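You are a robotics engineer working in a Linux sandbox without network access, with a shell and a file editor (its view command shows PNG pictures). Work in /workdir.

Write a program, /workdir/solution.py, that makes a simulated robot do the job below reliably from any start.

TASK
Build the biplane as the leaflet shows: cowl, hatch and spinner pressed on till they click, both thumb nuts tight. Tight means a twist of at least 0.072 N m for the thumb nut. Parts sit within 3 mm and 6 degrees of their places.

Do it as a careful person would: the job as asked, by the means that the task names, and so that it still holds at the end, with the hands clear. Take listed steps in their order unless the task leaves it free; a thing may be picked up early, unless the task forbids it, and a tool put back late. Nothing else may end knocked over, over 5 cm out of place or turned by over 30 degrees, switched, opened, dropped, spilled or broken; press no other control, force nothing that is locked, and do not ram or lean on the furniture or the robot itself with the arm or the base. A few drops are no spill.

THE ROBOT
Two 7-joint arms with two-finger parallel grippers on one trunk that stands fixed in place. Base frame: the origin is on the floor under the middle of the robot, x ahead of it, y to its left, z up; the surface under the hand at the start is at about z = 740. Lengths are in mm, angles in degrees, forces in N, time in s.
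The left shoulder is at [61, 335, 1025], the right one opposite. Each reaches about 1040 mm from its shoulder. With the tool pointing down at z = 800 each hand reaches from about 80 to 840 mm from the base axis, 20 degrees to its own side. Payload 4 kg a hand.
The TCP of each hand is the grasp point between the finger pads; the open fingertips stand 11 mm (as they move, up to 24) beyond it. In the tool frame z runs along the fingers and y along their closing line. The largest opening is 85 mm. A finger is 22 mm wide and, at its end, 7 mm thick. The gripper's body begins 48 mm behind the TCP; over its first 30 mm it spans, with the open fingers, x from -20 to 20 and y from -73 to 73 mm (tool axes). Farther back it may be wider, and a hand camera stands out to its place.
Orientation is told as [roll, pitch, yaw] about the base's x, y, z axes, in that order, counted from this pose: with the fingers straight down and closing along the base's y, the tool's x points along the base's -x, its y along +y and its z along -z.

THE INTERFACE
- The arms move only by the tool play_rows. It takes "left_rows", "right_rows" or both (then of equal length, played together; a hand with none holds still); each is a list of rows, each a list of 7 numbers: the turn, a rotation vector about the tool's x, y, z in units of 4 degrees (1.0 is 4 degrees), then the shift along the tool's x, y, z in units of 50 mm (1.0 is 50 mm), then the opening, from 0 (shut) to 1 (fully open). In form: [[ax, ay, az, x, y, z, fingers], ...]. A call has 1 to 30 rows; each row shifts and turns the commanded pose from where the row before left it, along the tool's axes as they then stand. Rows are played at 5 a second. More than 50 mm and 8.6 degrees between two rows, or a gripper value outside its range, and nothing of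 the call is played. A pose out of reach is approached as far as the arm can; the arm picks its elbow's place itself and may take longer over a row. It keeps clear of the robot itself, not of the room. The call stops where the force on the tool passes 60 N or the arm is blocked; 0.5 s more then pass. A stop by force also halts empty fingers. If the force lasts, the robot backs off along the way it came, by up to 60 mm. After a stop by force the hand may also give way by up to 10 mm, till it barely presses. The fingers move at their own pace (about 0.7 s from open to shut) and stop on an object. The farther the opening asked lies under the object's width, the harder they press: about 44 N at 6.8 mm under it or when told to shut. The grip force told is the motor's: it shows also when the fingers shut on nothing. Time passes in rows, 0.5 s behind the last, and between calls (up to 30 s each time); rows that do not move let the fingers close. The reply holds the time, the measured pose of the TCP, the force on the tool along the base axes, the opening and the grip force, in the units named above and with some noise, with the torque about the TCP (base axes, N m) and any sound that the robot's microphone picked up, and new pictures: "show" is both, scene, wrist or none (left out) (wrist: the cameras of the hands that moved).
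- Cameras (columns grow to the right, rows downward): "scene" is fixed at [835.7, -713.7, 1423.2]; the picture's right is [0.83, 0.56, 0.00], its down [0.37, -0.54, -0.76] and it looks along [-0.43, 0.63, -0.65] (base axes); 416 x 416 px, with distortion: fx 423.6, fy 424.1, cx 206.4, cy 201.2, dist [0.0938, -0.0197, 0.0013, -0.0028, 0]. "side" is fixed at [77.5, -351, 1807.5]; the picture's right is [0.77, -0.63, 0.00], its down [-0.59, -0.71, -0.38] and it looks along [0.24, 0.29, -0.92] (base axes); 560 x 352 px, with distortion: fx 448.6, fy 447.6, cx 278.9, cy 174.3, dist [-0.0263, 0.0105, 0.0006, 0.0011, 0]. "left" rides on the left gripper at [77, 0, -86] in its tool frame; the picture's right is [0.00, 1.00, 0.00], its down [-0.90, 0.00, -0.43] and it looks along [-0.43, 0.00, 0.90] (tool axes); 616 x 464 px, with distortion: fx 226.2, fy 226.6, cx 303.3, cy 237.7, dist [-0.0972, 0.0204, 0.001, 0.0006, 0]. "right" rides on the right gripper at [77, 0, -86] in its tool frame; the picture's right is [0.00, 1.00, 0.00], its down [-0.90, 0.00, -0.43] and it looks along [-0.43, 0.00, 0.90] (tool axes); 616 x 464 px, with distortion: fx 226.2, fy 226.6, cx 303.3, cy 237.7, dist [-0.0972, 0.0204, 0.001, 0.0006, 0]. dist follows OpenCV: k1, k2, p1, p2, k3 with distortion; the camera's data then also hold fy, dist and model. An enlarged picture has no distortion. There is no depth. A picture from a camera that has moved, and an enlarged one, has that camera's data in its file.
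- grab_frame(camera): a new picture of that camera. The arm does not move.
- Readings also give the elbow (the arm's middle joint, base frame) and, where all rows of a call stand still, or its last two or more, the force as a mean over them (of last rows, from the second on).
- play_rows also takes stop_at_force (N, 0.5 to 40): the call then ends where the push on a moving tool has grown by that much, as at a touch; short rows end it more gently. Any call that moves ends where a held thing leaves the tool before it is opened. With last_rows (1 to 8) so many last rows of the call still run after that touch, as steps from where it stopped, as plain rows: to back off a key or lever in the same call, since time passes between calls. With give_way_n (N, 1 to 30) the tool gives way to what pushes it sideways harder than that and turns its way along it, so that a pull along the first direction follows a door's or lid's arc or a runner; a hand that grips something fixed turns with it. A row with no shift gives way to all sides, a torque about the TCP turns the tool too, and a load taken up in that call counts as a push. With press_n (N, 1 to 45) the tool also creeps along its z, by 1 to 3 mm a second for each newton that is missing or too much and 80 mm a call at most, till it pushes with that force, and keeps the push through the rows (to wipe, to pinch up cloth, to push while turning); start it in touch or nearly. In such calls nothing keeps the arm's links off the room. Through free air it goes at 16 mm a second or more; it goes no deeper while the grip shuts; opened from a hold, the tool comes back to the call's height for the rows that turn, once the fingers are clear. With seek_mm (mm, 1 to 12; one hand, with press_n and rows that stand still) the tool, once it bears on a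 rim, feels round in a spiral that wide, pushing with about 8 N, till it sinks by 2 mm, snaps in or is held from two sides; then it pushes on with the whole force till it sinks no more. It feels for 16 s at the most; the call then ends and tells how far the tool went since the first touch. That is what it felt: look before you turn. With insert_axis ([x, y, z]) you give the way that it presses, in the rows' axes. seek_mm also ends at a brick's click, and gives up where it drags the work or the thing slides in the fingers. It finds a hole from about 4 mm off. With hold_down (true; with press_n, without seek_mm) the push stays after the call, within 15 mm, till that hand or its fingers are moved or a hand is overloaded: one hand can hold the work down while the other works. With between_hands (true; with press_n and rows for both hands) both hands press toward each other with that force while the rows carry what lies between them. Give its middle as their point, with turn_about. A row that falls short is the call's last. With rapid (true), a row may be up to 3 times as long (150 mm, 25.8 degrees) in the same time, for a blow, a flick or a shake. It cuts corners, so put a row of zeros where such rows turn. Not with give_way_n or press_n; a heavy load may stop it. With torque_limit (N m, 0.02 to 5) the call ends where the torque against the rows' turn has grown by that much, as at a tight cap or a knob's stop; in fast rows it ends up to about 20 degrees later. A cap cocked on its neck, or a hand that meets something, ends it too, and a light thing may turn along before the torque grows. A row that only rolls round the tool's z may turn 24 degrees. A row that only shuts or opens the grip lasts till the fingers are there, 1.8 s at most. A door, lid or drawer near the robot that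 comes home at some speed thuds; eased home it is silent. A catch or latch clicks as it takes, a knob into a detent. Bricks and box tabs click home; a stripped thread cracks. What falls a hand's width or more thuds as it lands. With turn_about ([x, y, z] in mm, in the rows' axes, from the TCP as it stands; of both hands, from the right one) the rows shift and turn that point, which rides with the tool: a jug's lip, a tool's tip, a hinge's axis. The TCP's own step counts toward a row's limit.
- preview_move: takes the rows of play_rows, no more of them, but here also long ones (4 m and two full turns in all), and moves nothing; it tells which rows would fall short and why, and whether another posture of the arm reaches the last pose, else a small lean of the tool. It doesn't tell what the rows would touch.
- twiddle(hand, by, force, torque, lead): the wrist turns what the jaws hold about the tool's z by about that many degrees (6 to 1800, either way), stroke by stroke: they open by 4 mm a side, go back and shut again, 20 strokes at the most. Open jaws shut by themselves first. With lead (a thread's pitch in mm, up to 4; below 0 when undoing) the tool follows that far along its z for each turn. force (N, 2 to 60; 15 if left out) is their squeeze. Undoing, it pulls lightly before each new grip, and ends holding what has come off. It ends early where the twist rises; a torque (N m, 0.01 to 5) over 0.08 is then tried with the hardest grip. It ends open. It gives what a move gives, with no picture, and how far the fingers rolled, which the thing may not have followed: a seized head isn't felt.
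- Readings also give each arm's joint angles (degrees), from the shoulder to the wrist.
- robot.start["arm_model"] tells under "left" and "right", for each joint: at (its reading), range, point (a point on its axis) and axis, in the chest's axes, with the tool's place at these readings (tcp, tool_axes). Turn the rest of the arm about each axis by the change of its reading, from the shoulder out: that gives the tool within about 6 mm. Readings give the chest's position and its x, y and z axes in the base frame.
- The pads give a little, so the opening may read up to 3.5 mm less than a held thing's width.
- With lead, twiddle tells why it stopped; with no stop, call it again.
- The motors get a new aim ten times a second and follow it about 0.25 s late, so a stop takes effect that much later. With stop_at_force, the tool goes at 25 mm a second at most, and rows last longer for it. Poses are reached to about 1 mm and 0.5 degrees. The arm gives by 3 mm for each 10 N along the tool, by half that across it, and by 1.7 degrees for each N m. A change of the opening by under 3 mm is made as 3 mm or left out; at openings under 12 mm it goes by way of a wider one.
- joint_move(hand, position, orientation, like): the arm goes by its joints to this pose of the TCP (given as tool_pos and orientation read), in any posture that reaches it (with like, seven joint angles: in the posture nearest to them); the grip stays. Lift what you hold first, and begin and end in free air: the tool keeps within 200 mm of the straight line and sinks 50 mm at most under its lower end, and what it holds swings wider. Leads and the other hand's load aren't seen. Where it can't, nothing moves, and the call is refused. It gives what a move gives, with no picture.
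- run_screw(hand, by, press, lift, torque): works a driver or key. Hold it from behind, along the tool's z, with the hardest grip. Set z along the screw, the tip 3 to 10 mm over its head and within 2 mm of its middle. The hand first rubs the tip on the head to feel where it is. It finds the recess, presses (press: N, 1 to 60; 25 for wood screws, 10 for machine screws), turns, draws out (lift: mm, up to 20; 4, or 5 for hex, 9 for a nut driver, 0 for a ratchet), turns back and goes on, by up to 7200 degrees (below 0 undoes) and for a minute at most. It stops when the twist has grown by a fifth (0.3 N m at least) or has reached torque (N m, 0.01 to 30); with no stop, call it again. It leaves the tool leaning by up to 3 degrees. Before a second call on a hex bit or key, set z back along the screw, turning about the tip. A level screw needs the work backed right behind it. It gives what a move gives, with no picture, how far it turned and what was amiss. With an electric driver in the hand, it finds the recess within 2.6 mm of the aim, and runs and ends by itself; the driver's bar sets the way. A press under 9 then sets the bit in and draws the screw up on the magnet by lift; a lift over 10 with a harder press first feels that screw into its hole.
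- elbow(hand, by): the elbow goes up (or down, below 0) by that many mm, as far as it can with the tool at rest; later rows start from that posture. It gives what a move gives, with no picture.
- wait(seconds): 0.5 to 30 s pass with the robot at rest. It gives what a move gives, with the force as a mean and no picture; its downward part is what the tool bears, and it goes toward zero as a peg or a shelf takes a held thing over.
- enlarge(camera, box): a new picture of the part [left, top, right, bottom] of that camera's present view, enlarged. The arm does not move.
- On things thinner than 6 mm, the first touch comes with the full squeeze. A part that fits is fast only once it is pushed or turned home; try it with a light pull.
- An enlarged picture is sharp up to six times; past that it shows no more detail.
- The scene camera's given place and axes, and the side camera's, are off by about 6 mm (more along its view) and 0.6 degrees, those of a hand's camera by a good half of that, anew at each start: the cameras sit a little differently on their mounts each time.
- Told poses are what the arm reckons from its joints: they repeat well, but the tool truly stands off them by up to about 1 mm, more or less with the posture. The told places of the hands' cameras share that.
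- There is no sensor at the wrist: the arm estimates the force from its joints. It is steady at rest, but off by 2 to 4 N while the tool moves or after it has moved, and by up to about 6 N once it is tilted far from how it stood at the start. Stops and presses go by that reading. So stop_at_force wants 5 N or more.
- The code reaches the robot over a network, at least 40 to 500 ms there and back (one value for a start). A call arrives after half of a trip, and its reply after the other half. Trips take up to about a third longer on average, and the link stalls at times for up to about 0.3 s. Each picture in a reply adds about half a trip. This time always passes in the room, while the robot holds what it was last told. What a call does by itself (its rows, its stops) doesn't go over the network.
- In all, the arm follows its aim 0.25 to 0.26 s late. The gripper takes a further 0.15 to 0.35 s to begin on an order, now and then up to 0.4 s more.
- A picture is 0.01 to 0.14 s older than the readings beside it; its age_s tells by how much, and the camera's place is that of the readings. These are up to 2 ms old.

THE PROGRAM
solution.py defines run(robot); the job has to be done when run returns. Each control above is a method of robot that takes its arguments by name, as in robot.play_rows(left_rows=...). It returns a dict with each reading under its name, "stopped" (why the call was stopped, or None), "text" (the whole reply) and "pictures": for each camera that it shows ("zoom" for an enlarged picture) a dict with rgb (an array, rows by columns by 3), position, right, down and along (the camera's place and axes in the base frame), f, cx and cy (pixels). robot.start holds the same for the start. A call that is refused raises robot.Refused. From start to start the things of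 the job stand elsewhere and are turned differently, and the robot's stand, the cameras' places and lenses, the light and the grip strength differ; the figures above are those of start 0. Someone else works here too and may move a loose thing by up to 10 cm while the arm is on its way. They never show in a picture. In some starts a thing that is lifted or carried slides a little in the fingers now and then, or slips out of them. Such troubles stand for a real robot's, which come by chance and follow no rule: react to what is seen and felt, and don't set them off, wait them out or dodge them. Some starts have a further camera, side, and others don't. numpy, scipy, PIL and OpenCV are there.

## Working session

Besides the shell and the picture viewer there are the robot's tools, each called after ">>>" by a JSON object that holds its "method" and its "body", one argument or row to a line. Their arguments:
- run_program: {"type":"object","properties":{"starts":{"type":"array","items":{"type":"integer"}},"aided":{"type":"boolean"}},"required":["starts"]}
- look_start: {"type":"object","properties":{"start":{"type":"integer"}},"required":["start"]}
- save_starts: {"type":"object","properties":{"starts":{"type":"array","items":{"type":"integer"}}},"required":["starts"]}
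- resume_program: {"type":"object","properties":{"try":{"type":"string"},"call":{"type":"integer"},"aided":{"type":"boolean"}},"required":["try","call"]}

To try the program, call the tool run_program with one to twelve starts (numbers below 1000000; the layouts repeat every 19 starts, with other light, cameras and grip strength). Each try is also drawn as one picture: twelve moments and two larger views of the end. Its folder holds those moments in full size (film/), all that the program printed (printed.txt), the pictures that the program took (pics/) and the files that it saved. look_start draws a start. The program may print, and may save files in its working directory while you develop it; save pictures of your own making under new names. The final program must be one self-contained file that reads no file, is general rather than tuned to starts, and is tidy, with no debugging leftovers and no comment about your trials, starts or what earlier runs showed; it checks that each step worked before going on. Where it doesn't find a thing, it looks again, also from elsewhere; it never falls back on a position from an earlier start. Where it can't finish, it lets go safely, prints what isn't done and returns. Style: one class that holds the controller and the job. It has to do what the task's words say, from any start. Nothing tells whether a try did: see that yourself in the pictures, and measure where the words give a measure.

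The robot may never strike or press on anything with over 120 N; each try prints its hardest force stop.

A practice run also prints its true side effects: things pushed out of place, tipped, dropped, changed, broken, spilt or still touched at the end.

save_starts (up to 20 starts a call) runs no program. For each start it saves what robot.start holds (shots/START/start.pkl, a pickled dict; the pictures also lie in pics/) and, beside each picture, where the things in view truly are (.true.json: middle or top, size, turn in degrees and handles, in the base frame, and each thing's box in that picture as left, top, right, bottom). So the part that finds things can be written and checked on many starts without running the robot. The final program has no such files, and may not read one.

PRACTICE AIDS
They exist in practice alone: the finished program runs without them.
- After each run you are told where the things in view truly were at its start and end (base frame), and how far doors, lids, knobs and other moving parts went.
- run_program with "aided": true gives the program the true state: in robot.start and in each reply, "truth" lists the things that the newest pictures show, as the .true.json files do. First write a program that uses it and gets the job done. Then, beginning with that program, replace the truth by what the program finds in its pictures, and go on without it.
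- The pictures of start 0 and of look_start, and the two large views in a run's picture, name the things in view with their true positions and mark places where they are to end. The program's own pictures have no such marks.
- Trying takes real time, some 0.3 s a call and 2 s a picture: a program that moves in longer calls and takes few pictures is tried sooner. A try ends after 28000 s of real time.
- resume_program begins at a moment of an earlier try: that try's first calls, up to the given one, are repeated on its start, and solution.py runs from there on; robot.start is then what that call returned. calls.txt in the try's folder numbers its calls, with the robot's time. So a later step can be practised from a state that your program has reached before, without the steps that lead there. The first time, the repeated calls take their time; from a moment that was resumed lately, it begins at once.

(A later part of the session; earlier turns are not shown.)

```bash
cd /workdir; cat src/b_motion.py src/c_vision.py
```

```text
class BiplaneBuilder:
    """The controller and the job.  A step that goes wrong raises a RuntimeError, and is tried anew."""

    def __init__(self, robot):
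        self.robot = robot
        self.reading = robot.start
        self.aim = {hand: self.tool(hand) for hand in HANDS}
        self.opening = {hand: FULL_OPENING for hand in HANDS}
        self.wide = {hand: robot.start["pictures"][hand] for hand in HANDS}
        self.told_mount = {hand: inv(self.tool(hand)) @ self.camera_pose(self.wide[hand]) for hand in HANDS}
        self.mount_error = {hand: np.eye(4) for hand in HANDS}
        self.board = None       # the board's pose
        self.plane = None       # the same for the fuselage, which has some play on the board
        self.poses = {}         # where the parts that are not in a hand were last seen
        self.lost = {}          # where to look first for a part that has been lost sight of
        self.held = {}          # hand: Load
        self.mounted = []
        self.clicked = False    # whether a click has been heard since it was last listened for
        self.fast = False       # whether the part in work has clicked on or got tight

    @staticmethod
    def require(condition, complaint):
        if not condition:
            raise RuntimeError(complaint)

    @staticmethod
    def other(hand):
        return "right" if hand == "left" else "left"

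    # ------------------------------------------------------------------------------- moving

    def tool(self, hand):
        roll, pitch, yaw = self.reading[hand + "_orientation"]
        return frame(*self.reading[hand + "_tool_pos"], yaw, pitch, roll) @ DOWN

    def width(self, hand):
        return self.reading[hand + "_grip_width"]

    def force(self, hand):
        return np.array(self.reading[hand + "_ft_force"])

    def note(self, reply):
        self.reading = reply
        self.clicked |= "snap" in (reply.get("heard") or "")

    def wait(self):
        self.note(self.robot.wait(seconds=0.5))

    def rows(self, hand, start, goal, step=40.0, turn=8.0, spin=None):
        """Rows along a straight line, turning by spin about the vertical (the short way if None)."""
        if spin is None:
            spin = wrap(heading(goal @ DOWN) - heading(start @ DOWN))
        lean = to_step(inv(frame(yaw=spin) @ start) @ goal)[3:]
        shift = goal[:3, 3] - start[:3, 3]
        count = int(max(1, np.ceil(norm(shift) / step), np.ceil((abs(spin) + norm(lean)) / turn)))
        rows, before = [], start
        for share in np.arange(1, count + 1) / count:
            pose = frame(yaw=spin * share) @ start @ from_step(np.r_[0, 0, 0, lean * share])
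            pose[:3, 3] = start[:3, 3] + shift * share
            change = to_step(inv(before) @ pose)
            rows.append([*(change[3:] / 4).tolist(), *(change[:3] / 50).tolist(),
                         self.opening[hand] / FULL_OPENING])
            before = pose
        return rows

    def play(self, hand, rows, goal, **options):
        """Plays rows that end at goal; False if the hand was stopped or fell short."""
        for first in range(0, len(rows), 30):
            self.note(self.robot.play_rows(**{hand + "_rows": rows[first:first + 30]}, **options))
            if self.reading["stopped"]:
                break
        miss, stopped = to_step(inv(goal) @ self.tool(hand)), self.reading["stopped"]
        arrived = not stopped and norm(miss[:3]) < 25 and norm(miss[3:]) < 5
        if not arrived:
            self.wait()
        self.aim[hand] = goal if arrived else self.tool(hand)
        if hand in self.held and self.width(hand) < self.held[hand].width / 2:
            name, held, _ = self.held.pop(hand)
            self.lost[name] = middle_at(name, self.tool(hand) @ held)
            raise RuntimeError(f"the {name} slipped out of the fingers")
        self.require(options or not stopped or "held thing" in stopped, f"the {hand} arm was {stopped}")
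        return arrived

    def move(self, hand, goal, step=40.0, **options):
        start = self.aim[hand]
        if self.play(hand, self.rows(hand, start, goal, step), goal, **options):
            return True
        way = goal[:3, 3] - start[:3, 3]
        if "stop_at_force" in options and norm(way) > 1:
            share = (self.tool(hand)[:3, 3] - start[:3, 3]) @ way / (way @ way)
            self.aim[hand] = shifted(start, way * share)
        return False

    def rest(self, hand):
        """Lets a hand in free air come to rest, and learns from what it misses its aim by."""
        self.wait()
        miss = to_step(inv(self.aim[hand]) @ self.tool(hand))
        near = norm(miss[:3]) < 1.3 and norm(miss[3:]) < 0.6
        self.aim[hand] = self.aim[hand] @ from_step(miss * (0.5 if near else 1))

    def set_fingers(self, hand, width):
        self.opening[hand] = float(np.clip(width, 0, FULL_OPENING))
        self.play(hand, self.rows(hand, self.aim[hand], self.aim[hand]) * 3, self.aim[hand])

    def reaches(self, hand, legs):
        """Whether the arm can follow these (pose, spin) legs from where it is."""
        rows, start = [], self.aim[hand]
        for goal, spin in legs:
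            rows += self.rows(hand, start, goal, 1000, 45, spin)
            start = goal
        try:
            return "fall short" not in self.robot.preview_move(**{hand + "_rows": rows})["text"]
        except self.robot.Refused:
            return False

    def bearing(self, hand, pose):
        """The direction of a pose from the foot of this hand's arm."""
        foot = self.robot.start["arm_model"][hand]["point"][0]
        return np.degrees(np.arctan2(pose[1, 3] - foot[1], pose[0, 3] - foot[0]))

    def spins(self, hand, start, goal, roll):
        """The turns about the vertical that lead to goal, each with the last joint's expected angle."""
        short = wrap(heading(goal @ DOWN) - heading(start @ DOWN))
        swing = wrap(self.bearing(hand, goal) - self.bearing(hand, start))
        options = [(spin, roll + HANDS[hand] * (swing - spin)) for spin in (short, short - 360, short + 360)]
        options.sort(key=lambda option: max(abs(option[1]), 150) + abs(option[0]) / 12)
        return [option for option in options if abs(option[1]) < 250]

    def safe_height(self, hand, tools=()):
        """The TCP's height at which the hand and its load, as they are now and as they are in these poses,
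        pass over everything on the board."""
        corners = hand_shape(0, None).corners
        if hand in self.held:
            name, pose, _ = self.held[hand]
            corners = np.r_[corners, apply(pose, PARTS[name].shape.corners)]
        return self.board[2, 3] + 150 - min((corners @ tool[2, :3]).min() for tool in (self.aim[hand], *tools))

    def routes(self, hand, start, goal, roll):
        """The ways up, across and down to goal: their legs, and the last joint's expected angle."""
        height = self.safe_height(hand, (start, goal))
        above_start = raised(start, max(0, height - start[2, 3]))
        above_goal = raised(goal, max(0, height - goal[2, 3]))
        return [([(above_start, None), (above_goal, spin), (goal, None)], end)
                for spin, end in self.spins(hand, start, goal, roll)]

    def route(self, hand, goal, then=(), later=None):
        """Legs to goal, from where the poses in then and, by another route, later can be reached too."""
        for legs, roll in self.routes(hand, self.aim[hand], goal, self.reading[hand + "_joint angles"][6]):
            near = legs + [(pose, None) for pose in then]
            if self.reaches(hand, near) and (later is None or any(
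                    self.reaches(hand, near + more) for more, _ in self.routes(hand, near[-1][0], later, roll))):
                return legs
        return None

    def follow(self, hand, legs):
        rows, start = [], self.aim[hand]
        for goal, spin in legs:
            if spin or not np.allclose(start, goal):
                rows += self.rows(hand, start, goal, spin=spin)
            start = goal
        return self.play(hand, rows, start) if rows else True

    def travel(self, hand, goal, then=()):
        legs = self.route(hand, goal, then)
        return legs is not None and self.follow(hand, legs)

    def wound_up(self, hand):
        """Whether an arm has got into a posture in which its joints are soon at their ends."""
        first, second, third, _, fifth = self.reading[hand + "_joint angles"][:5]
        return abs(first) > 85 or second < 0 or max(abs(third), abs(fifth)) > 125

    def park(self, hand, unwind=False):
        """Takes a hand out of the other's way, with its camera facing the board's middle, and its arm back to
        the usual posture if need be."""
        side, height = HANDS[hand], self.board[2, 3] + 280
        place = frame(440, self.board[1, 3] / 2 + side * 440, height)
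        there = norm((self.aim[hand] - place)[:3, 3]) < 20 or any(
            self.travel(hand, place @ frame(yaw=yaw) @ DOWN) for yaw in (-side * 90, heading(self.aim[hand] @ DOWN)))
        if unwind or not there or self.wound_up(hand):
            self.move(hand, raised(self.aim[hand], max(0, height - self.aim[hand][2, 3])))
            self.note(self.robot.joint_move(hand=hand, position=place[:3, 3].tolist(), orientation=[0, 0, -side * 90],
                                            like=USUAL_POSTURE))
            self.aim[hand] = self.tool(hand)

    # ------------------------------------------------------------------------------- seeing

    @staticmethod
    def camera_pose(picture):
        left, _, right = np.linalg.svd(np.c_[picture["right"], picture["down"], picture["along"]])
        pose = frame(*picture["position"])
        pose[:3, :3] = left @ right
        return pose

    def view(self, hand, picture):
        lens = (picture["f"], picture.get("fy", picture["f"]), picture["cx"], picture["cy"],
                np.array(picture.get("dist", np.zeros(5)), float))
        rgb = cv2.GaussianBlur(picture["rgb"].astype(np.float32), (0, 0), 0.7)
        camera = self.camera_pose(picture)
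        hands = [(hand_shape(round(self.width(each))), self.tool(each)) for each in HANDS]
        hands += [(PARTS[name].shape, self.tool(each) @ pose) for each, (name, pose, _) in self.held.items()]
        return View(hand, rgb, camera, lens, camera @ inv(self.told_mount[hand]), self.width(hand), hands)

    def planned_view(self, hand, tool):
        """What a picture from this pose of the tool would be like, but for what it shows."""
        return self.view(hand, self.wide[hand])._replace(camera=tool @ self.told_mount[hand], tool=tool)

    def eye(self, view):
        return view.camera @ self.mount_error[view.hand]

    def project(self, view, points):
        fx, fy, cx, cy, (k1, k2, p1, p2, k3) = view.lens
        local = apply(inv(self.eye(view)), points)
        x, y = (local[..., i] / np.maximum(local[..., 2], 1) for i in (0, 1))
        r2 = np.minimum(x * x + y * y, 4)
        gain = 1 + r2 * (k1 + r2 * (k2 + r2 * k3))
        return np.stack([fx * (x * gain + 2 * p1 * x * y + p2 * (r2 + 2 * x * x)) + cx,
                         fy * (y * gain + 2 * p2 * x * y + p1 * (r2 + 2 * y * y)) + cy], axis=-1)

    def look(self, hand, points=None, margin=10.0):
        """A picture from a hand's camera, enlarged to hold these points with a margin round them."""
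        if points is not None:
            planned = self.planned_view(hand, self.tool(hand))
            around = np.asarray(points)[:, None] + box(*(-margin, margin) * 3)
            size = np.array(planned.rgb.shape[1::-1])
            pixels = np.clip(self.project(planned, around.reshape(-1, 3)), 0, size)
            per_mm = planned.lens[0] / norm(points - planned.camera[:3, 3], axis=1).min()
            share = max((np.ptp(pixels, axis=0) / size).max(), 1 / 6, per_mm / 3.5)     # the models are no finer
            if share < 0.8:
                corner = (pixels.min(axis=0) + pixels.max(axis=0) - size * share) / 2
                corner = np.clip(corner, 0, size * (1 - share))
                limits = [int(v) for v in np.r_[corner, corner + size * share]]
                return self.view(hand, self.robot.enlarge(camera=hand, box=limits)["pictures"]["zoom"])
        return self.view(hand, self.robot.grab_frame(camera=hand)["pictures"][hand])

    def viewpoint(self, hand, target, distance, yaw, tilt=0.0, inward=8.0):
        """The tool's pose from which its camera sees target, inward degrees off the fingers' direction."""
        pose = frame(yaw=yaw, pitch=-tilt) @ DOWN
        sight = apply(frame(pitch=-inward), (0, 0, distance))
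        pose[:3, 3] = target - apply(pose, self.told_mount[hand][:3, 3] + sight)
        return pose

    def scene(self, without=None):
        """The (shape, pose) of everything that is known to stand on the table, but for one part."""
        things = [(FUSELAGE, self.plane), (STANDS, self.board), (EASEL, self.board)]
        return things + [(PARTS[name].shape, pose) for name, pose in self.poses.items() if name != without]

    def in_the_way(self, view, what):
        """What may hide a part or the fuselage in a picture."""
        return [thing for thing in self.scene() + view.hands if thing[0] is not shape_of(what)]

    def edge_points(self, view, body, pose, others, spacing):
        """Points on the edges of a shape that the picture should show, and the edges' directions."""
        edges = [body.edges]
        for cloud in body.rounds:
            pixels = self.project(view, apply(pose, cloud)).astype(np.float32)
            edges.append(line(cloud[cv2.convexHull(pixels, returnPoints=False)[:, 0]], True))
        edges = np.concatenate(edges)
        ends = self.project(view, apply(pose, edges))
        lengths = np.minimum(norm(ends[:, 1] - ends[:, 0], axis=1), 900)
        reach = np.cumsum(lengths)
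        along = np.arange(spacing / 2, reach[-1], spacing)
        which = np.searchsorted(reach, along)
        directions = edges[which, 1] - edges[which, 0]
        points = edges[which, 1] - directions * ((reach[which] - along) / lengths[which])[:, None]
        world, eye = apply(pose, points), self.eye(view)
        pixels = self.project(view, world)
        keep = ((pixels > 4) & (pixels < np.array(view.rgb.shape[1::-1]) - 5)).all(axis=1)
        keep &= (world - eye[:3, 3]) @ eye[:3, 2] > 20
        keep[keep] = ~hidden(world[keep], eye[:3, 3], [(body, pose)] + others)
        return points[keep], (directions / norm(directions, axis=1)[:, None])[keep]

    def edge_profiles(self, view, points, directions, pose, pivot, reach):
        """Across each edge point: the picture's contrast at every half pixel up to reach, and how many
        pixels the point moves that way for each of the six steps of the pose about the pivot."""
        world = apply(pose, points)
        pixels = self.project(view, world)
        slopes = np.stack([self.project(view, world + 0.01 * axis) - pixels for axis in np.eye(3)], axis=2) / 0.01
        along = np.einsum("nij,nj->ni", slopes, directions @ pose[:3, :3].T)
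        along /= norm(along, axis=1)[:, None] + 1e-9
        across = along[:, ::-1] * (1, -1)
        per_mm = np.einsum("ni,nij->nj", across, slopes)
        per_radian = np.cross(world - pivot[:3, 3], per_mm)
        jacobian = np.c_[per_mm @ pivot[:3, :3], np.radians(per_radian @ pivot[:3, :3])]
        offsets = np.arange(-2 * reach - 2, 2 * reach + 3) / 2
        colours = 0
        for aside in (-1.5, 0, 1.5):
            grid = ((pixels + aside * along)[:, None] + across[:, None] * offsets[:, None]).astype(np.float32)
            colours += cv2.remap(view.rgb, grid, None, cv2.INTER_CUBIC, borderMode=cv2.BORDER_REPLICATE) / 3
        colours = 255 * (np.maximum(colours, 0) / 255) ** 0.7
        return norm(colours[:, 4:] - colours[:, :-4], axis=2), jacobian

    @staticmethod
    def best_step(contrast, jacobian, spread):
        """The step, likely within spread, that lays most edge points on contrast."""
        random = np.random.default_rng(0)
        contrast = np.sqrt(np.minimum(contrast, 50))
        middle, width = contrast.shape[1] // 2, norm(jacobian * spread, axis=1).mean()
        steps = np.r_[np.zeros((1, 6)), random.normal(size=(1500, 6)) * spread]
        for share in (0.3, 0.2, 0.13, 0.08, 0.05, 0.03):
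            smooth = gaussian_filter1d(contrast, np.clip(share * width, 1, 6), axis=1)
            columns = np.clip(np.rint(2 * steps @ jacobian.T).astype(int) + middle, 0, 2 * middle)
            merit = smooth[np.arange(len(smooth)), columns].mean(axis=1)
            merit -= 0.03 * ((steps / spread) ** 2).sum(axis=1)
            best = steps[np.argsort(-merit)[:24]]
            steps = np.r_[best, np.repeat(best, 25, axis=0) + random.normal(size=(600, 6)) * spread * share]
        return best[0]

    @staticmethod
    def nearest_edges(contrast):
        """For each profile the place of the contrast peak near its middle, in pixels, and its height."""
        reach = contrast.shape[1] // 2
        peaks = (contrast[:, 1:-1] >= contrast[:, 2:]) & (contrast[:, 1:-1] > contrast[:, :-2])
        merit = np.sqrt(contrast[:, 1:-1]) * peaks * np.exp(-(np.arange(1 - reach, reach) / reach) ** 2)
        column = merit.argmax(axis=1) + 1
        a, b, c = (contrast[np.arange(len(column)), column + i] for i in (-1, 0, 1))
        offset = column - reach + np.clip((a - c) / 2 / np.minimum(a - 2 * b + c, -1e-6), -0.5, 0.5)
        return offset / 2, b * peaks.any(axis=1)

    def fit(self, views, what, guess, spread, pivot=None):
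        """The pose of a part or of the "fuselage".  spread says how far off the guess may be:
        in mm along and degrees about the axes of the pivot, which is the guess itself if None."""
        body = shape_of(what)
        pivot = guess if pivot is None else pivot
        spread = np.array(spread, float)
        others = [self.in_the_way(view, what) for view in views]
        step, pose = np.zeros(6), guess

        def sample(spacing):
            found = [(view, *self.edge_points(view, body, pose, things, spacing))
                     for view, things in zip(views, others)]
            return [entry for entry in found if len(entry[1])]

        def measure(samples, reach):
            centre = pivot @ frame(*step[:3])
            results = [self.edge_profiles(*entry, pose, centre, reach) for entry in samples]
            return [np.concatenate(column) for column in zip(*results)]

        for stage, reach in enumerate((None, 4, 3, 2, 2, 2)):
            if stage in (0, 1, 3):
                samples = sample(4 if stage else 8)
                if sum(len(entry[1]) for entry in samples) < 15:
                    return Fit(guess)
            if reach is None:
                reach = int(np.clip(3 * norm(measure(samples, 1)[1] * spread, axis=1).max(), 6, 80))
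                step = self.best_step(*measure(samples, reach), spread)
            else:
                contrast, jacobian = measure(samples, reach)
                offset, height = self.nearest_edges(contrast)
                weight = np.clip((height - 4) / 25, 0, 1) / (1 + (3 * offset / reach) ** 2) ** 2
                per_mm = norm(jacobian[:, :3], axis=1)      # neighbouring points share the model's errors
                weight *= np.minimum(0.4 / per_mm, 1) / (0.1 + (0.15 * per_mm) ** 2)
                information = jacobian.T @ (jacobian * weight[:, None]) + np.diag(spread ** -2.0)
                step = step + np.linalg.solve(information, jacobian.T @ (weight * offset) - step / spread ** 2)
            pose = pivot @ from_step(step) @ inv(pivot) @ guess
        shown = (np.abs(offset) < 1.2) & (height > 7)
        return Fit(pose, shown.mean(), np.sum(2 * shown - 1), np.sqrt(np.diag(inv(information))[:2].max()))

    def silhouettes(self, view, things, margin):
        """A mask of the pixels that the (shape, pose) things cover, with a margin in mm."""
        mask, eye = np.zeros(view.rgb.shape[:2], np.uint8), self.eye(view)
        for cloud in [apply(pose, cloud) for body, pose in things for cloud in body.bodies]:
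            depth = (cloud - eye[:3, 3]) @ eye[:3, 2]
            if depth.min() > 5:
                hull = cv2.convexHull(self.project(view, cloud).astype(np.int32))
                cv2.fillConvexPoly(mask, hull, 1)
                cv2.polylines(mask, [hull], True, 1, int(2 + 2 * margin * view.lens[0] / depth.mean()))
        return mask

    def plan_view(self, view, pose, xs, ys):
        """The picture as it falls on the x-y plane of a pose, and where it shows that plane."""
        grid = np.stack([*np.meshgrid(xs, ys, indexing="ij"), np.zeros((len(xs), len(ys)))], axis=-1)
        world, eye = apply(pose, grid), self.eye(view)
        pixels = self.project(view, world).astype(np.float32)
        seen = ((pixels > 1) & (pixels < np.array(view.rgb.shape[1::-1]) - 2)).all(axis=-1)
        seen &= (world - eye[:3, 3]) @ eye[:3, 2] > 0.5 * norm(world - eye[:3, 3], axis=-1)
        seen &= cv2.remap(self.silhouettes(view, view.hands, 4), pixels, None, cv2.INTER_NEAREST) == 0
        return cv2.remap(view.rgb, pixels, None, cv2.INTER_LINEAR), seen

    # ------------------------------------------------------------- finding the board and cameras

    def match_board(self, views, height):
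        """The board's rough pose, from the pattern of its yellow wings, and how well that matches."""
        cell, span = 5.0, np.arange(-500, 500.1, 5.0)
        xs, ys = np.arange(-200, 1300, cell), np.arange(-1000, 1000, cell)
        votes = np.zeros((len(xs), len(ys)), np.float32)
        for view in views:
            rgb, seen = self.plan_view(view, frame(z=height + 18), xs, ys)
            red, green, blue = np.moveaxis(rgb + 6, -1, 0)
            votes += seen * np.where((green > 1.9 * blue) & (red > green) & (red < 1.7 * green), 1, -1)
        wings = [apply(part.stand, part.shape.corners)[:, :2] for name, part in PARTS.items()
                 if "wing" in name or name == "tailplane"]

        def match(yaw):
            pattern = np.zeros((len(span), len(span)), np.uint8)
            for corners in wings:
                cells = (corners @ frame(yaw=yaw)[:2, :2].T - span[0]) / cell
                cv2.fillConvexPoly(pattern, cv2.convexHull(np.rint(cells[:, ::-1]).astype(np.int32)), 1)
            border = cv2.dilate(pattern, np.ones((7, 7), np.uint8)) - pattern
            merit = cv2.matchTemplate(np.sign(votes), pattern - border.astype(np.float32), cv2.TM_CCORR)
            i, j = np.unravel_index(merit.argmax(), merit.shape)
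            return merit[i, j] / (pattern + border).sum(), yaw, xs[i] - span[0], ys[j] - span[0]

        rough = max(match(yaw) for yaw in range(-180, 180, 4))[1]
        merit, yaw, x, y = max(match(yaw) for yaw in rough + np.arange(-3, 3.1, 0.5))
        return frame(x, y, height, yaw), merit

    def find_board(self):
        height = MAT_HEIGHT
        views = [self.view(hand, self.wide[hand]) for hand in HANDS]
        for x in (None, 520, 380, 650):
            if x is not None:
                for hand, side in HANDS.items():
                    self.travel(hand, frame(x, side * 220, height + 380) @ DOWN)
                views = [self.look(hand) for hand in HANDS]
            self.board, merit = self.match_board(views, height)
            self.plane = self.board
            if merit > 0.45:
                self.poses = {name: self.board @ part.stand for name, part in PARTS.items()
                              if part.stand is not None}
                return True
        return False

    def calibrate(self, hand):
        """Finds how the camera really sits on the hand, and the board's pose, from several views of
        the fuselage."""
        side = HANDS[hand]
        self.park(self.other(hand))
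        sightings = []
        for yaw, tilt in ((30, 0), (120, 0), (210, 0), (120, 28), (30, 28), (90, -12), (180, 20)):
            if len(sightings) == 5:
                break
            target = apply(self.board, (30, 0, 70))
            yaw = self.bearing(hand, self.board) + side * (yaw + 20)
            if not self.travel(hand, self.viewpoint(hand, target, 260, yaw, tilt)):
                continue
            self.wait()
            view = self.look(hand, apply(self.board, box(-66, 150, -30, 30, 60, 112)), 5)
            fit = self.fit([view], "fuselage", self.board, (5, 5, 5, 0.6, 0.6, 1.2))
            if fit.score > 0.6:
                sightings.append((view.camera, inv(self.eye(view)) @ fit.pose))
                self.solve_mount(hand, sightings)
        return len(sightings) >= 3

    def solve_mount(self, hand, sightings):
        def level(x):
            return frame(*x[6:])

        def misfit(x):
            errors = [to_step(inv(level(x)) @ camera @ from_step(x[:6]) @ seen) / (0.3, 0.3, 0.3, 0.1, 0.1, 0.1)
                      for camera, seen in sightings]
            return np.r_[np.ravel(errors), x[:6] / (4, 4, 4, 0.5, 0.5, 0.5), (x[8] - MAT_HEIGHT) / 0.4]

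        start = np.r_[to_step(self.mount_error[hand]), self.board[:3, 3], heading(self.board)]
        solution = least_squares(misfit, start, loss="soft_l1", f_scale=2).x
        self.mount_error[hand] = from_step(solution[:6])
        change = level(solution) @ inv(self.board)
        self.poses = {name: change @ pose for name, pose in self.poses.items()}
        self.board = self.plane = level(solution)
```

```bash
cd /workdir; cat src/d_search.py src/f_job.py
```

```text
    # ------------------------------------------------------------------- finding parts that lie loose

    def ground(self, point):
        """The height of the mat or the table under a point."""
        return self.board[2, 3] + (0 if beyond_mat(apply(inv(self.board), point)) < 0 else TABLE_Z)

    def nearer_hands(self, point, name=None):
        """The hands, the one on a point's side first; for a part that goes far to one side, the one on that."""
        seat = middle_at(name, PARTS[name].seat)[1] if name else 0
        side = seat if abs(seat) > 50 else point[1] - self.board[1, 3] / 2
        return sorted(HANDS, key=lambda hand: -HANDS[hand] * side)

    def rays(self, view, pixels):
        """The directions of pixels in their camera's frame, one unit deep."""
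        fx, fy, cx, cy, distortion = view.lens
        matrix = np.array([[fx, 0, cx], [0, fy, cy], [0, 0, 1]])
        flat = cv2.undistortPoints(np.array(pixels, float).reshape(-1, 1, 2), matrix, distortion)[:, 0]
        return np.c_[flat, np.ones(len(flat))]

    def tints(self, view):
        """For each pixel the nearest of the TINTS, or "bare" for the table and the board with its lettering
        and its wooden rim.  The mat and the table are the measure of the light."""
        logs = np.log(cv2.GaussianBlur(view.rgb, (0, 0), 0.6) + 4)
        colours, size = logs[..., ::2] - logs[..., 1:2], logs.shape[1::-1]
        rows, columns = np.mgrid[2:size[1]:4, 2:size[0]:4]
        eye = inv(self.board) @ self.eye(view)
        rays = self.rays(view, np.dstack([columns, rows])).reshape(*rows.shape, 3) @ eye[:3, :3].T
        on_mat, on_table = (cv2.resize(eye[:3, 3] + rays * (z - eye[2, 3]) / np.minimum(rays[..., 2:], -0.1), size)
                            for z in (0, TABLE_Z))
        outside = beyond_mat(on_mat)
        free = (outside < 25) & (self.silhouettes(view, self.scene() + view.hands, 2) == 0)
        free |= not free.any()
        cast = np.median((colours - np.where(outside[..., None] < 0, TINTS["mat"], TINTS["table"]))[free], axis=0)
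        tints = np.array(list(TINTS))[norm(colours[:, :, None] - cast - list(TINTS.values()), axis=3).argmin(axis=2)]
        pale = logs[..., 1] > np.median(logs[free, 1]) - 0.15
        lettering = (np.abs(on_mat[..., :2] - (-134, 318)) < (12, 84)).all(axis=2) & pale
        rim = (outside > -3) & (beyond_mat(on_table) < 3)
        return np.where((tints == "mat") & (outside < 14) | (tints == "table") & (outside > -8)
                        | (tints == "wood") & (rim | lettering) | (tints == "grey") & lettering, "bare", tints)

    def blobs(self, view, name, per_mm):
        """The outlines of the patches on the table that have a part's colours and are not accounted for,
        and a mask of what could not be told from that part."""
        tints = self.tints(view)
        top = (tints == "bare") & (self.silhouettes(view, view.hands, 4) == 0)
        top = cv2.morphologyEx(top.astype(np.uint8), cv2.MORPH_OPEN, np.ones((9, 9), np.uint8))
        if top.any():
            cv2.fillConvexPoly(top, cv2.convexHull(cv2.findNonZero(top)), 1)
        mask, unclear = np.zeros_like(top), 1 - top
        for tint in PARTS[name].shape.tints.split("|")[0].split():
            known = self.silhouettes(view, [thing for thing in self.scene() + view.hands
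                                            if thing[0] is not EASEL and tint in thing[0].tints.split()], 1.5)
            mask |= (tints == tint) & top & (1 - known)
            unclear |= known
        for operation, size in ((cv2.MORPH_OPEN, max(3, int(2.2 * per_mm))), (cv2.MORPH_CLOSE, int(2 + per_mm))):
            mask = cv2.morphologyEx(mask, operation, cv2.getStructuringElement(cv2.MORPH_ELLIPSE, (size | 1,) * 2))
        outlines = cv2.findContours(mask, cv2.RETR_LIST, cv2.CHAIN_APPROX_NONE)[0]
        return [outline[:, 0] for outline in outlines if cv2.contourArea(outline, True) < 0], unclear

    def candidates(self, view, name):
        """The places that a picture from high above suggests for a part, the likeliest first."""
        eye, found = self.eye(view), []
        for outline in self.blobs(view, name, 0.6)[0]:
            rays = self.rays(view, outline) @ eye[:3, :3].T
            points = eye[:3, 3] + rays * (self.board[2, 3] + 8 - eye[2, 3]) / np.minimum(rays[:, 2:], -0.1)
            (x, y), radius = cv2.minEnclosingCircle(points[:, :2].astype(np.float32))
            spot = np.array([x, y, self.board[2, 3] + 8])
            place = apply(inv(self.board), spot)
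            outside = max(beyond_mat(place), 0)
            size = 2 * radius / size_of(name)
            if 0.4 < size < 1.6 and outside < 120:
                found.append((abs(np.log(size)) + outside / 60, spot))
        return [spot for _, spot in sorted(found, key=lambda entry: entry[0])]

    def outline_planes(self, view, name, spot):
        """Planes through the camera that touch the part seen at a spot: outward normals and offsets."""
        eye = self.eye(view)
        per_mm = view.lens[0] / norm(spot - eye[:3, 3])
        outlines, unclear = self.blobs(view, name, per_mm)
        centre, size = self.project(view, spot), size_of(name) * per_mm
        outlines = [outline for outline in outlines if 0.3 * size < np.ptp(outline, axis=0).max() < 1.5 * size
                    and norm(outline.mean(axis=0) - centre) < size / 2 + 15 * per_mm]
        if not outlines:
            return np.zeros((0, 4))
        outline = max(outlines, key=lambda o: cv2.contourArea(o) ** 0.5 - norm(o.mean(axis=0) - centre) / 2)
        unclear |= self.silhouettes(view, view.hands, 1.5)
        unclear[[0, -1]] = unclear[:, [0, -1]] = 1
        unclear = cv2.dilate(unclear, np.ones((7, 7), np.uint8))
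        ways = ring((0, 0, 0), 1, count=20)[:, :2]
        extents = self.rays(view, outline)[:, :2] @ ways.T
        normals = np.c_[ways, -extents.max(axis=0)] @ eye[:3, :3].T
        normals /= norm(normals, axis=1)[:, None]
        columns, rows = outline[extents.argmax(axis=0)].T
        return np.c_[normals, normals @ eye[:3, 3]][unclear[rows, columns] == 0]

    def guesses(self, name, planes, turns, level, count):
        """The few poses, with one of these turns each, that best fill the outline planes."""
        planes = np.r_[planes, [(0, 0, -0.3, -0.3 * level)]]
        corners = PARTS[name].shape.corners
        corners = corners[ConvexHull(corners).vertices]
        slack = planes[:, 3] - (planes[:, :3] @ turns @ corners.T).max(axis=2)
        places = np.linalg.lstsq(planes[:, :3], slack.T, rcond=None)[0].T
        poses = []
        for i in np.argsort(np.abs(places @ planes[:, :3].T - slack).mean(axis=1))[:300]:
            pose = frame(*places[i])
            pose[:3, :3] = turns[i]
            if len(poses) < count and all(turn_between(name, pose, known) > 20 for known in poses):
                poses.append(pose)
        return poses

    def homes(self, name):
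        """The poses of a part on its stand, where the propeller can turn, and on the plane."""
        part = PARTS[name]
        rolls = () if part.stand is None else range(-45, 46, 9) if name == "propeller" else (0,)
        return [self.board @ part.stand @ frame(roll=roll) for roll in rolls] + [self.plane @ part.seat]

    def homes_at(self, name, spot):
        return [pose for pose in self.homes(name) if norm(spot - middle_at(name, pose)) < 25]

    def recognise(self, views, name, spot):
        """The best fit of a part near a spot: in one of its homes, at rest on the mat or the table, or leaning."""
        def judge(pose, *spreads):
            """The fit to all pictures, scored in each by itself: they may disagree by a millimetre."""
            middle = frame(*middle_at(name, pose))
            for spread in spreads:
                pose = self.fit(views, name, pose, spread, middle).pose
            apart = [self.fit([view], name, pose, (0.6, 0.6, 0.3, 0.3, 0.3, 0.6), middle) for view in views]
            return Fit(pose, np.mean([fit.score for fit in apart]), np.mean([fit.support for fit in apart]))

        def best():
            return max(fits, key=lambda fit: fit.support, default=Fit(None))

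        fits = [judge(pose, (6, 6, 1, 2, 1, 4), (2, 2, 1, 2, 1, 2)) for pose in self.homes_at(name, spot)]
        planes = np.concatenate([self.outline_planes(view, name, spot) for view in views])
        if len(planes) < 8:
            return best()
        level = self.ground(spot)
        for posture in postures(name):
            turns = np.array([(frame(yaw=yaw) @ posture)[:3, :3] for yaw in range(0, 360, 6)])
            for guess in self.guesses(name, planes, turns, level, 4):
                guess[2, 3] = self.ground(middle_at(name, guess)) + posture[2, 3]
                fits.append(judge(guess, (2.5, 2.5, 0.5, 0.6, 0.6, 6)))
        turns = Rotation.random(12000, 0).as_matrix()
        for some, count in ((turns[turns[:, 2, 2] > 0.7], 10), (turns[:5000], 20)):
            for guess in self.guesses(name, planes, some, level, count) if best().score < 0.75 else ():
                fit = judge(guess, (3, 3, 3, 8, 8, 8), (1.5, 1.5, 1.5, 4, 4, 4))
                if min(corner[2] - self.ground(corner) for corner in self.corners(name, fit.pose)) > -2.5:
                    fits.append(fit._replace(score=fit.score - 0.05, support=fit.support * 0.8))
        return best()

    def look_round(self, spot, size):
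        """Pictures of a spot from one side after another."""
        used = []
        for hand, turn in product(self.nearer_hands(spot), (0, 90, 180, 45, 135, -45, 225, -90)):
            yaw = self.bearing(hand, frame(*spot)) + HANDS[hand] * (turn + 20)
            tool = self.viewpoint(hand, spot, max(305, 1.2 * size), yaw, 0, 26)
            blind = hidden(spot[None] + (0, 0, 4), self.planned_view(hand, tool).camera[:3, 3], self.scene()[:2])
            if (all(abs(wrap(yaw - each)) > 60 for each in used) and not blind[0]
                    and clearance(apply(tool, hand_points(FULL_OPENING)), self.scene()) >= 20):
                self.park(self.other(hand))
                self.opening[hand] = FULL_OPENING
                if self.travel(hand, tool):
                    self.wait()
                    used.append(yaw)
                    yield self.look(hand, [spot], 0.4 * size + 16)

    def examine(self, name, spot):
        """Looks at a spot from two sides, and takes note of the part if it is there."""
        views = []
        for view in islice(self.look_round(spot, size_of(name)), 2):
            views.append(view)
            if not (len(self.outline_planes(views[0], name, spot)) or self.homes_at(name, spot)):
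                return False
        fit = self.recognise(views, name, spot) if views else Fit(None)
        if fit.score >= GOOD_FIT + 0.05:
            self.poses[name] = settled(name, fit.pose)
        return name in self.poses

    def lose(self, name):
        self.lost[name] = middle_at(name, self.poses.pop(name))

    def missing(self):
        return [name for name in PARTS if name not in self.poses]

    def search(self, wanted):
        """Unless a part's place is known: looks where it was, and over the board, till those of all parts are."""
        for name in self.missing():
            if name in self.lost:
                self.examine(name, self.lost.pop(name))
        if wanted in self.poses:
            return True
        tried = []
        lookouts = (30, 210, 0), (20, 230, 180), (30, 60, 60), (30, 330, 270)
        for (x, y, yaw), hand in product(lookouts, ("right", "left")):
            if not self.missing():
                break
            side = HANDS[hand]
            self.park(self.other(hand))
            self.opening[hand] = FULL_OPENING
            if not self.travel(hand, self.viewpoint(hand, apply(self.board, (x, side * y, 0)), 400, side * yaw)):
                continue
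            self.wait()
            view = self.look(hand)
            for name in self.missing():
                for spot in self.candidates(view, name)[:3]:
                    if sum(name == each and norm(spot - place) < 15 for each, place in tried) < 2:
                        if self.examine(name, spot):
                            break
                        tried.append((name, spot))
        spots = {tuple(middle_at(wanted, pose).round()) for pose in self.homes(wanted)}
        return wanted in self.poses or any(self.examine(wanted, np.array(spot)) for spot in spots)

    # ------------------------------------------------------------------------------------ the job

    def find_plane(self):
        """Looks where the plane stands after a mishap: in its chocks, or else about where it was."""
        views = list(islice(self.look_round(apply(self.plane, (50, 0, 70)), 240), 2))
        guesses = [(self.board, (3, 3, 0.4, 0.3, 0.3, 1))]
        guesses += [(self.plane @ frame(yaw=yaw), (6, 6, 2, 3, 1, 4)) for yaw in (0, -10, 10, -20, 20)]
        best = Fit(self.plane)
        for guess, spread in guesses if views else ():
            self.move_plane(guess)
            fit = self.fit(views, "fuselage", guess, spread)
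            fit = self.fit(views, "fuselage", fit.pose, np.divide(spread, 2))
            if fit.score > max(GOOD_FIT, best.score + 0.03):
                best = fit
            if best.score > 0.9:
                break
        self.move_plane(best.pose)

    def put_plane_back(self):
        """Lifts the plane by its fuselage and stands it in its chocks again."""
        for hand, yaw in product(self.nearer_hands(self.plane[:3, 3]), (180, 0)):
            grip = frame(64, 0, 44, yaw) @ DOWN @ frame(z=-fingertip(38))
            self.park(self.other(hand))
            self.opening[hand] = 60
            if self.travel(hand, self.plane @ grip @ frame(z=-45), [self.plane @ grip, self.board @ grip]):
                self.require(self.move(hand, self.plane @ grip, 4, stop_at_force=8), "the fingers met the plane")
                self.set_fingers(hand, 0)
                for goal in (raised(self.aim[hand], 16), raised(self.board @ grip, 14), self.board @ grip):
                    self.move(hand, goal, 1.5)
                self.move_plane(self.board)
                self.set_fingers(hand, 60)
                self.withdraw(hand)
                return

    def recover(self):
        self.clear_hands()
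        self.find_plane()
        for _ in range(2):
            if not self.in_chocks(self.plane):
                self.put_plane_back()
                self.find_plane()

    def seen_at_seat(self, hand, name, watched):
        """Looks for a part that has been let go at its seat, and takes note of its pose there."""
        self.rest(hand)
        views, seat = self.sight(hand, name, self.poses[name], watched)
        seat = min((seat @ turn for turn in PARTS[name].alike), key=lambda pose: norm(pose - self.poses[name]))
        for spread in ((1.5, 1.5, 1.5, 2, 2, 2), (4, 4, 4, 6, 6, 6)):
            fit = self.fit(views, name, seat, spread, frame(*middle_at(name, seat)))
            if fit.score >= GOOD_FIT:
                self.poses[name] = fit.pose
                return True
        return False

    def seen_from_side(self, name, hands=HANDS):
        for hand in hands:
            self.park(self.other(hand))
            if self.watch(hand, name, self.poses[name]) and self.seen_at_seat(hand, name, False):
                return True
        return False

    def misplacement(self, name, pose):
        """How far a part with this pose lies short of its seat, how far off it otherwise, and how much turned."""
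        stood, offset = self.carrier(name)
        shift = middle_at(name, inv(stood @ offset) @ pose) - middle_of(name)
        short = max(0, -shift @ PARTS[name].way)
        return short, norm(shift + np.multiply(PARTS[name].way, short)), turn_between(name, stood @ offset, pose)

    def is_on(self, name, pose):
        short, off, turn = self.misplacement(name, pose)
        return np.hypot(short, off) < 3 and turn < 5

    def is_caught(self, name, pose):
        """Whether a part has entered its seat, but has yet to be pushed, clicked or screwed home."""
        part, (short, off, turn) = PARTS[name], self.misplacement(name, pose)
        loose = not self.fast and (part.click or is_nut(name) or short > part.short)
        return loose and (short < part.short + 1 or has_entered(name, short)) and off < 3 and turn < 9

    def settle_upper_wing(self):
        """Makes sure that both struts' tabs are in the upper wing's slots."""
        for allowed in (1.9, 2.5, 2.8, 2.8, 2.8):
            error = inv(self.plane @ PARTS["upper wing"].seat) @ self.poses["upper wing"]
            gap, hand = max((apply(error, (0, 108 * side, 0))[2], each) for each, side in HANDS.items())
            if not allowed < gap < 10:
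                break
            self.straighten(hand)
            self.require(self.seen_from_side("upper wing", (hand, self.other(hand))), "the upper wing is not seen")
        self.require(gap < 2.8, "a strut is not in its slot in the upper wing")

    def check_seat(self, name, hand, watched, again):
        """Makes sure that a part sits in its place.  What has clicked or got tight is there, even unseen, and
        what has been pushed home again needs only to be seen there."""
        if not (hand and self.seen_at_seat(hand, name, watched) or self.seen_from_side(name) or self.fast):
            self.lose(name)
            raise RuntimeError(f"the {name} is not to be seen on the plane")
        if name == "upper wing":
            self.settle_upper_wing()
        pose = self.poses[name]
        home = again and (not PARTS[name].click or self.misplacement(name, pose)[0] < 1)
        self.require(home or not self.is_caught(name, pose), f"the {name} is not home yet")
        self.require(self.fast or self.is_on(name, pose), f"the {name} does not sit in its place")

    def take_up(self, name):
        """Gets a part into a hand so that it can be mounted, and gives that hand and its plan.  If it lies
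        badly for that, it may only be laid better; then there are none."""
        lying = self.poses[name]
        choice = self.choose(name, self.plans(name, lying, self.plane @ PARTS[name].seat))
        if choice:
            self.pick(choice[0], name, *choice[1:])
            return choice[:2]
        taken = self.turn_over(name) if is_flat(name) and awkwardness(name, lying) > 45 else None
        if not (taken or self.shift(name) or self.nudge(name)):
            self.lose(name)
            raise RuntimeError(f"no hand can get at the {name}")
        return taken

    def clear_nuts(self):
        """Takes a nut from where the wings would cover it; False if there is none to take."""
        return any(self.shift(nut) for nut in list(filter(is_nut, self.poses))
                   if clearance([self.poses[nut][:3, 3] + (0, 0, 116)], self.finished_plane(), 65) < 65)

    def grip_in_place(self, name):
        choice = self.choose(name, self.plans(name, self.poses[name], self.plane @ PARTS[name].seat))
        self.require(choice, f"no hand can get at the {name}")
        self.grasp(choice[0], name, *choice[1:])
        return choice[0]

    def attempt(self, name):
        """One go at a part, from wherever an earlier one has left it."""
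        if "wing" in name and self.clear_nuts():
            return
        hand, watched, pose = None, False, self.poses[name]
        caught = self.is_caught(name, pose)
        if caught:
            hand = self.grip_in_place(name)
            if not is_nut(name):
                self.drive_home(hand, shifted(self.aim[hand], self.way_in(name) * self.misplacement(name, pose)[0]))
        elif not (self.fast or self.is_on(name, pose)):
            taken = self.take_up(name)
            if not taken:
                return
            hand, watched = taken[0], self.insert(*taken)
        if hand:
            (self.screw_down if is_nut(name) else self.release)(hand)
            self.withdraw(hand)
        self.check_seat(name, hand, watched and not is_nut(name), caught)
        self.mounted.append(name)

    def clear_hands(self):
        """Lets go of what a hand still holds, and takes both hands away from the work."""
        for hand in sorted(HANDS, key=lambda each: each in self.held):
            load = self.held.get(hand)
            if load and any(test(load.name, self.tool(hand) @ load.pose) for test in (self.is_on, self.is_caught)):
                self.release(hand)
                self.withdraw(hand)
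            elif load:
                self.lay_down(hand)
            elif self.tool(hand)[2, 3] < self.safe_height(hand):
                self.set_fingers(hand, max(self.opening[hand], self.width(hand) + 6))
                self.withdraw(hand)
            self.park(hand)

    def mount(self, name):
        self.clicked = self.fast = troubled = False
        for _ in range(14):
            try:
                if troubled:
                    self.recover()
                troubled = False
                if not (self.search(name) or self.search(name)):
                    print(f"The {name} is not to be found.")
                    return False
                self.attempt(name)
            except (RuntimeError, self.robot.Refused) as trouble:
                print(f"{name}: {trouble}")
                troubled = True
            if name in self.mounted:
                return True
        return False

    def prepare(self):
        """Finds the board and how the cameras sit on the hands."""
        self.require(self.find_board(), "the board is not to be found")
        self.require(all(self.calibrate(hand) for hand in HANDS), "the fuselage is not to be made out")

    def persist(self, step):
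        """Tries a step up to three times; False if it never worked."""
        for _ in range(3):
            try:
                step()
                return True
            except (RuntimeError, self.robot.Refused) as trouble:
                print(f"{step.__name__}: {trouble}")
        return False

    def build(self):
        if self.persist(self.prepare):
            for name in PARTS:
                if not self.mount(name):
                    break
            self.persist(self.clear_hands)
        left = [name for name in PARTS if name not in self.mounted]
        print("Not done: " + ", ".join(left) if left else "The biplane is built.")


def run(robot):
    BiplaneBuilder(robot).build()
```

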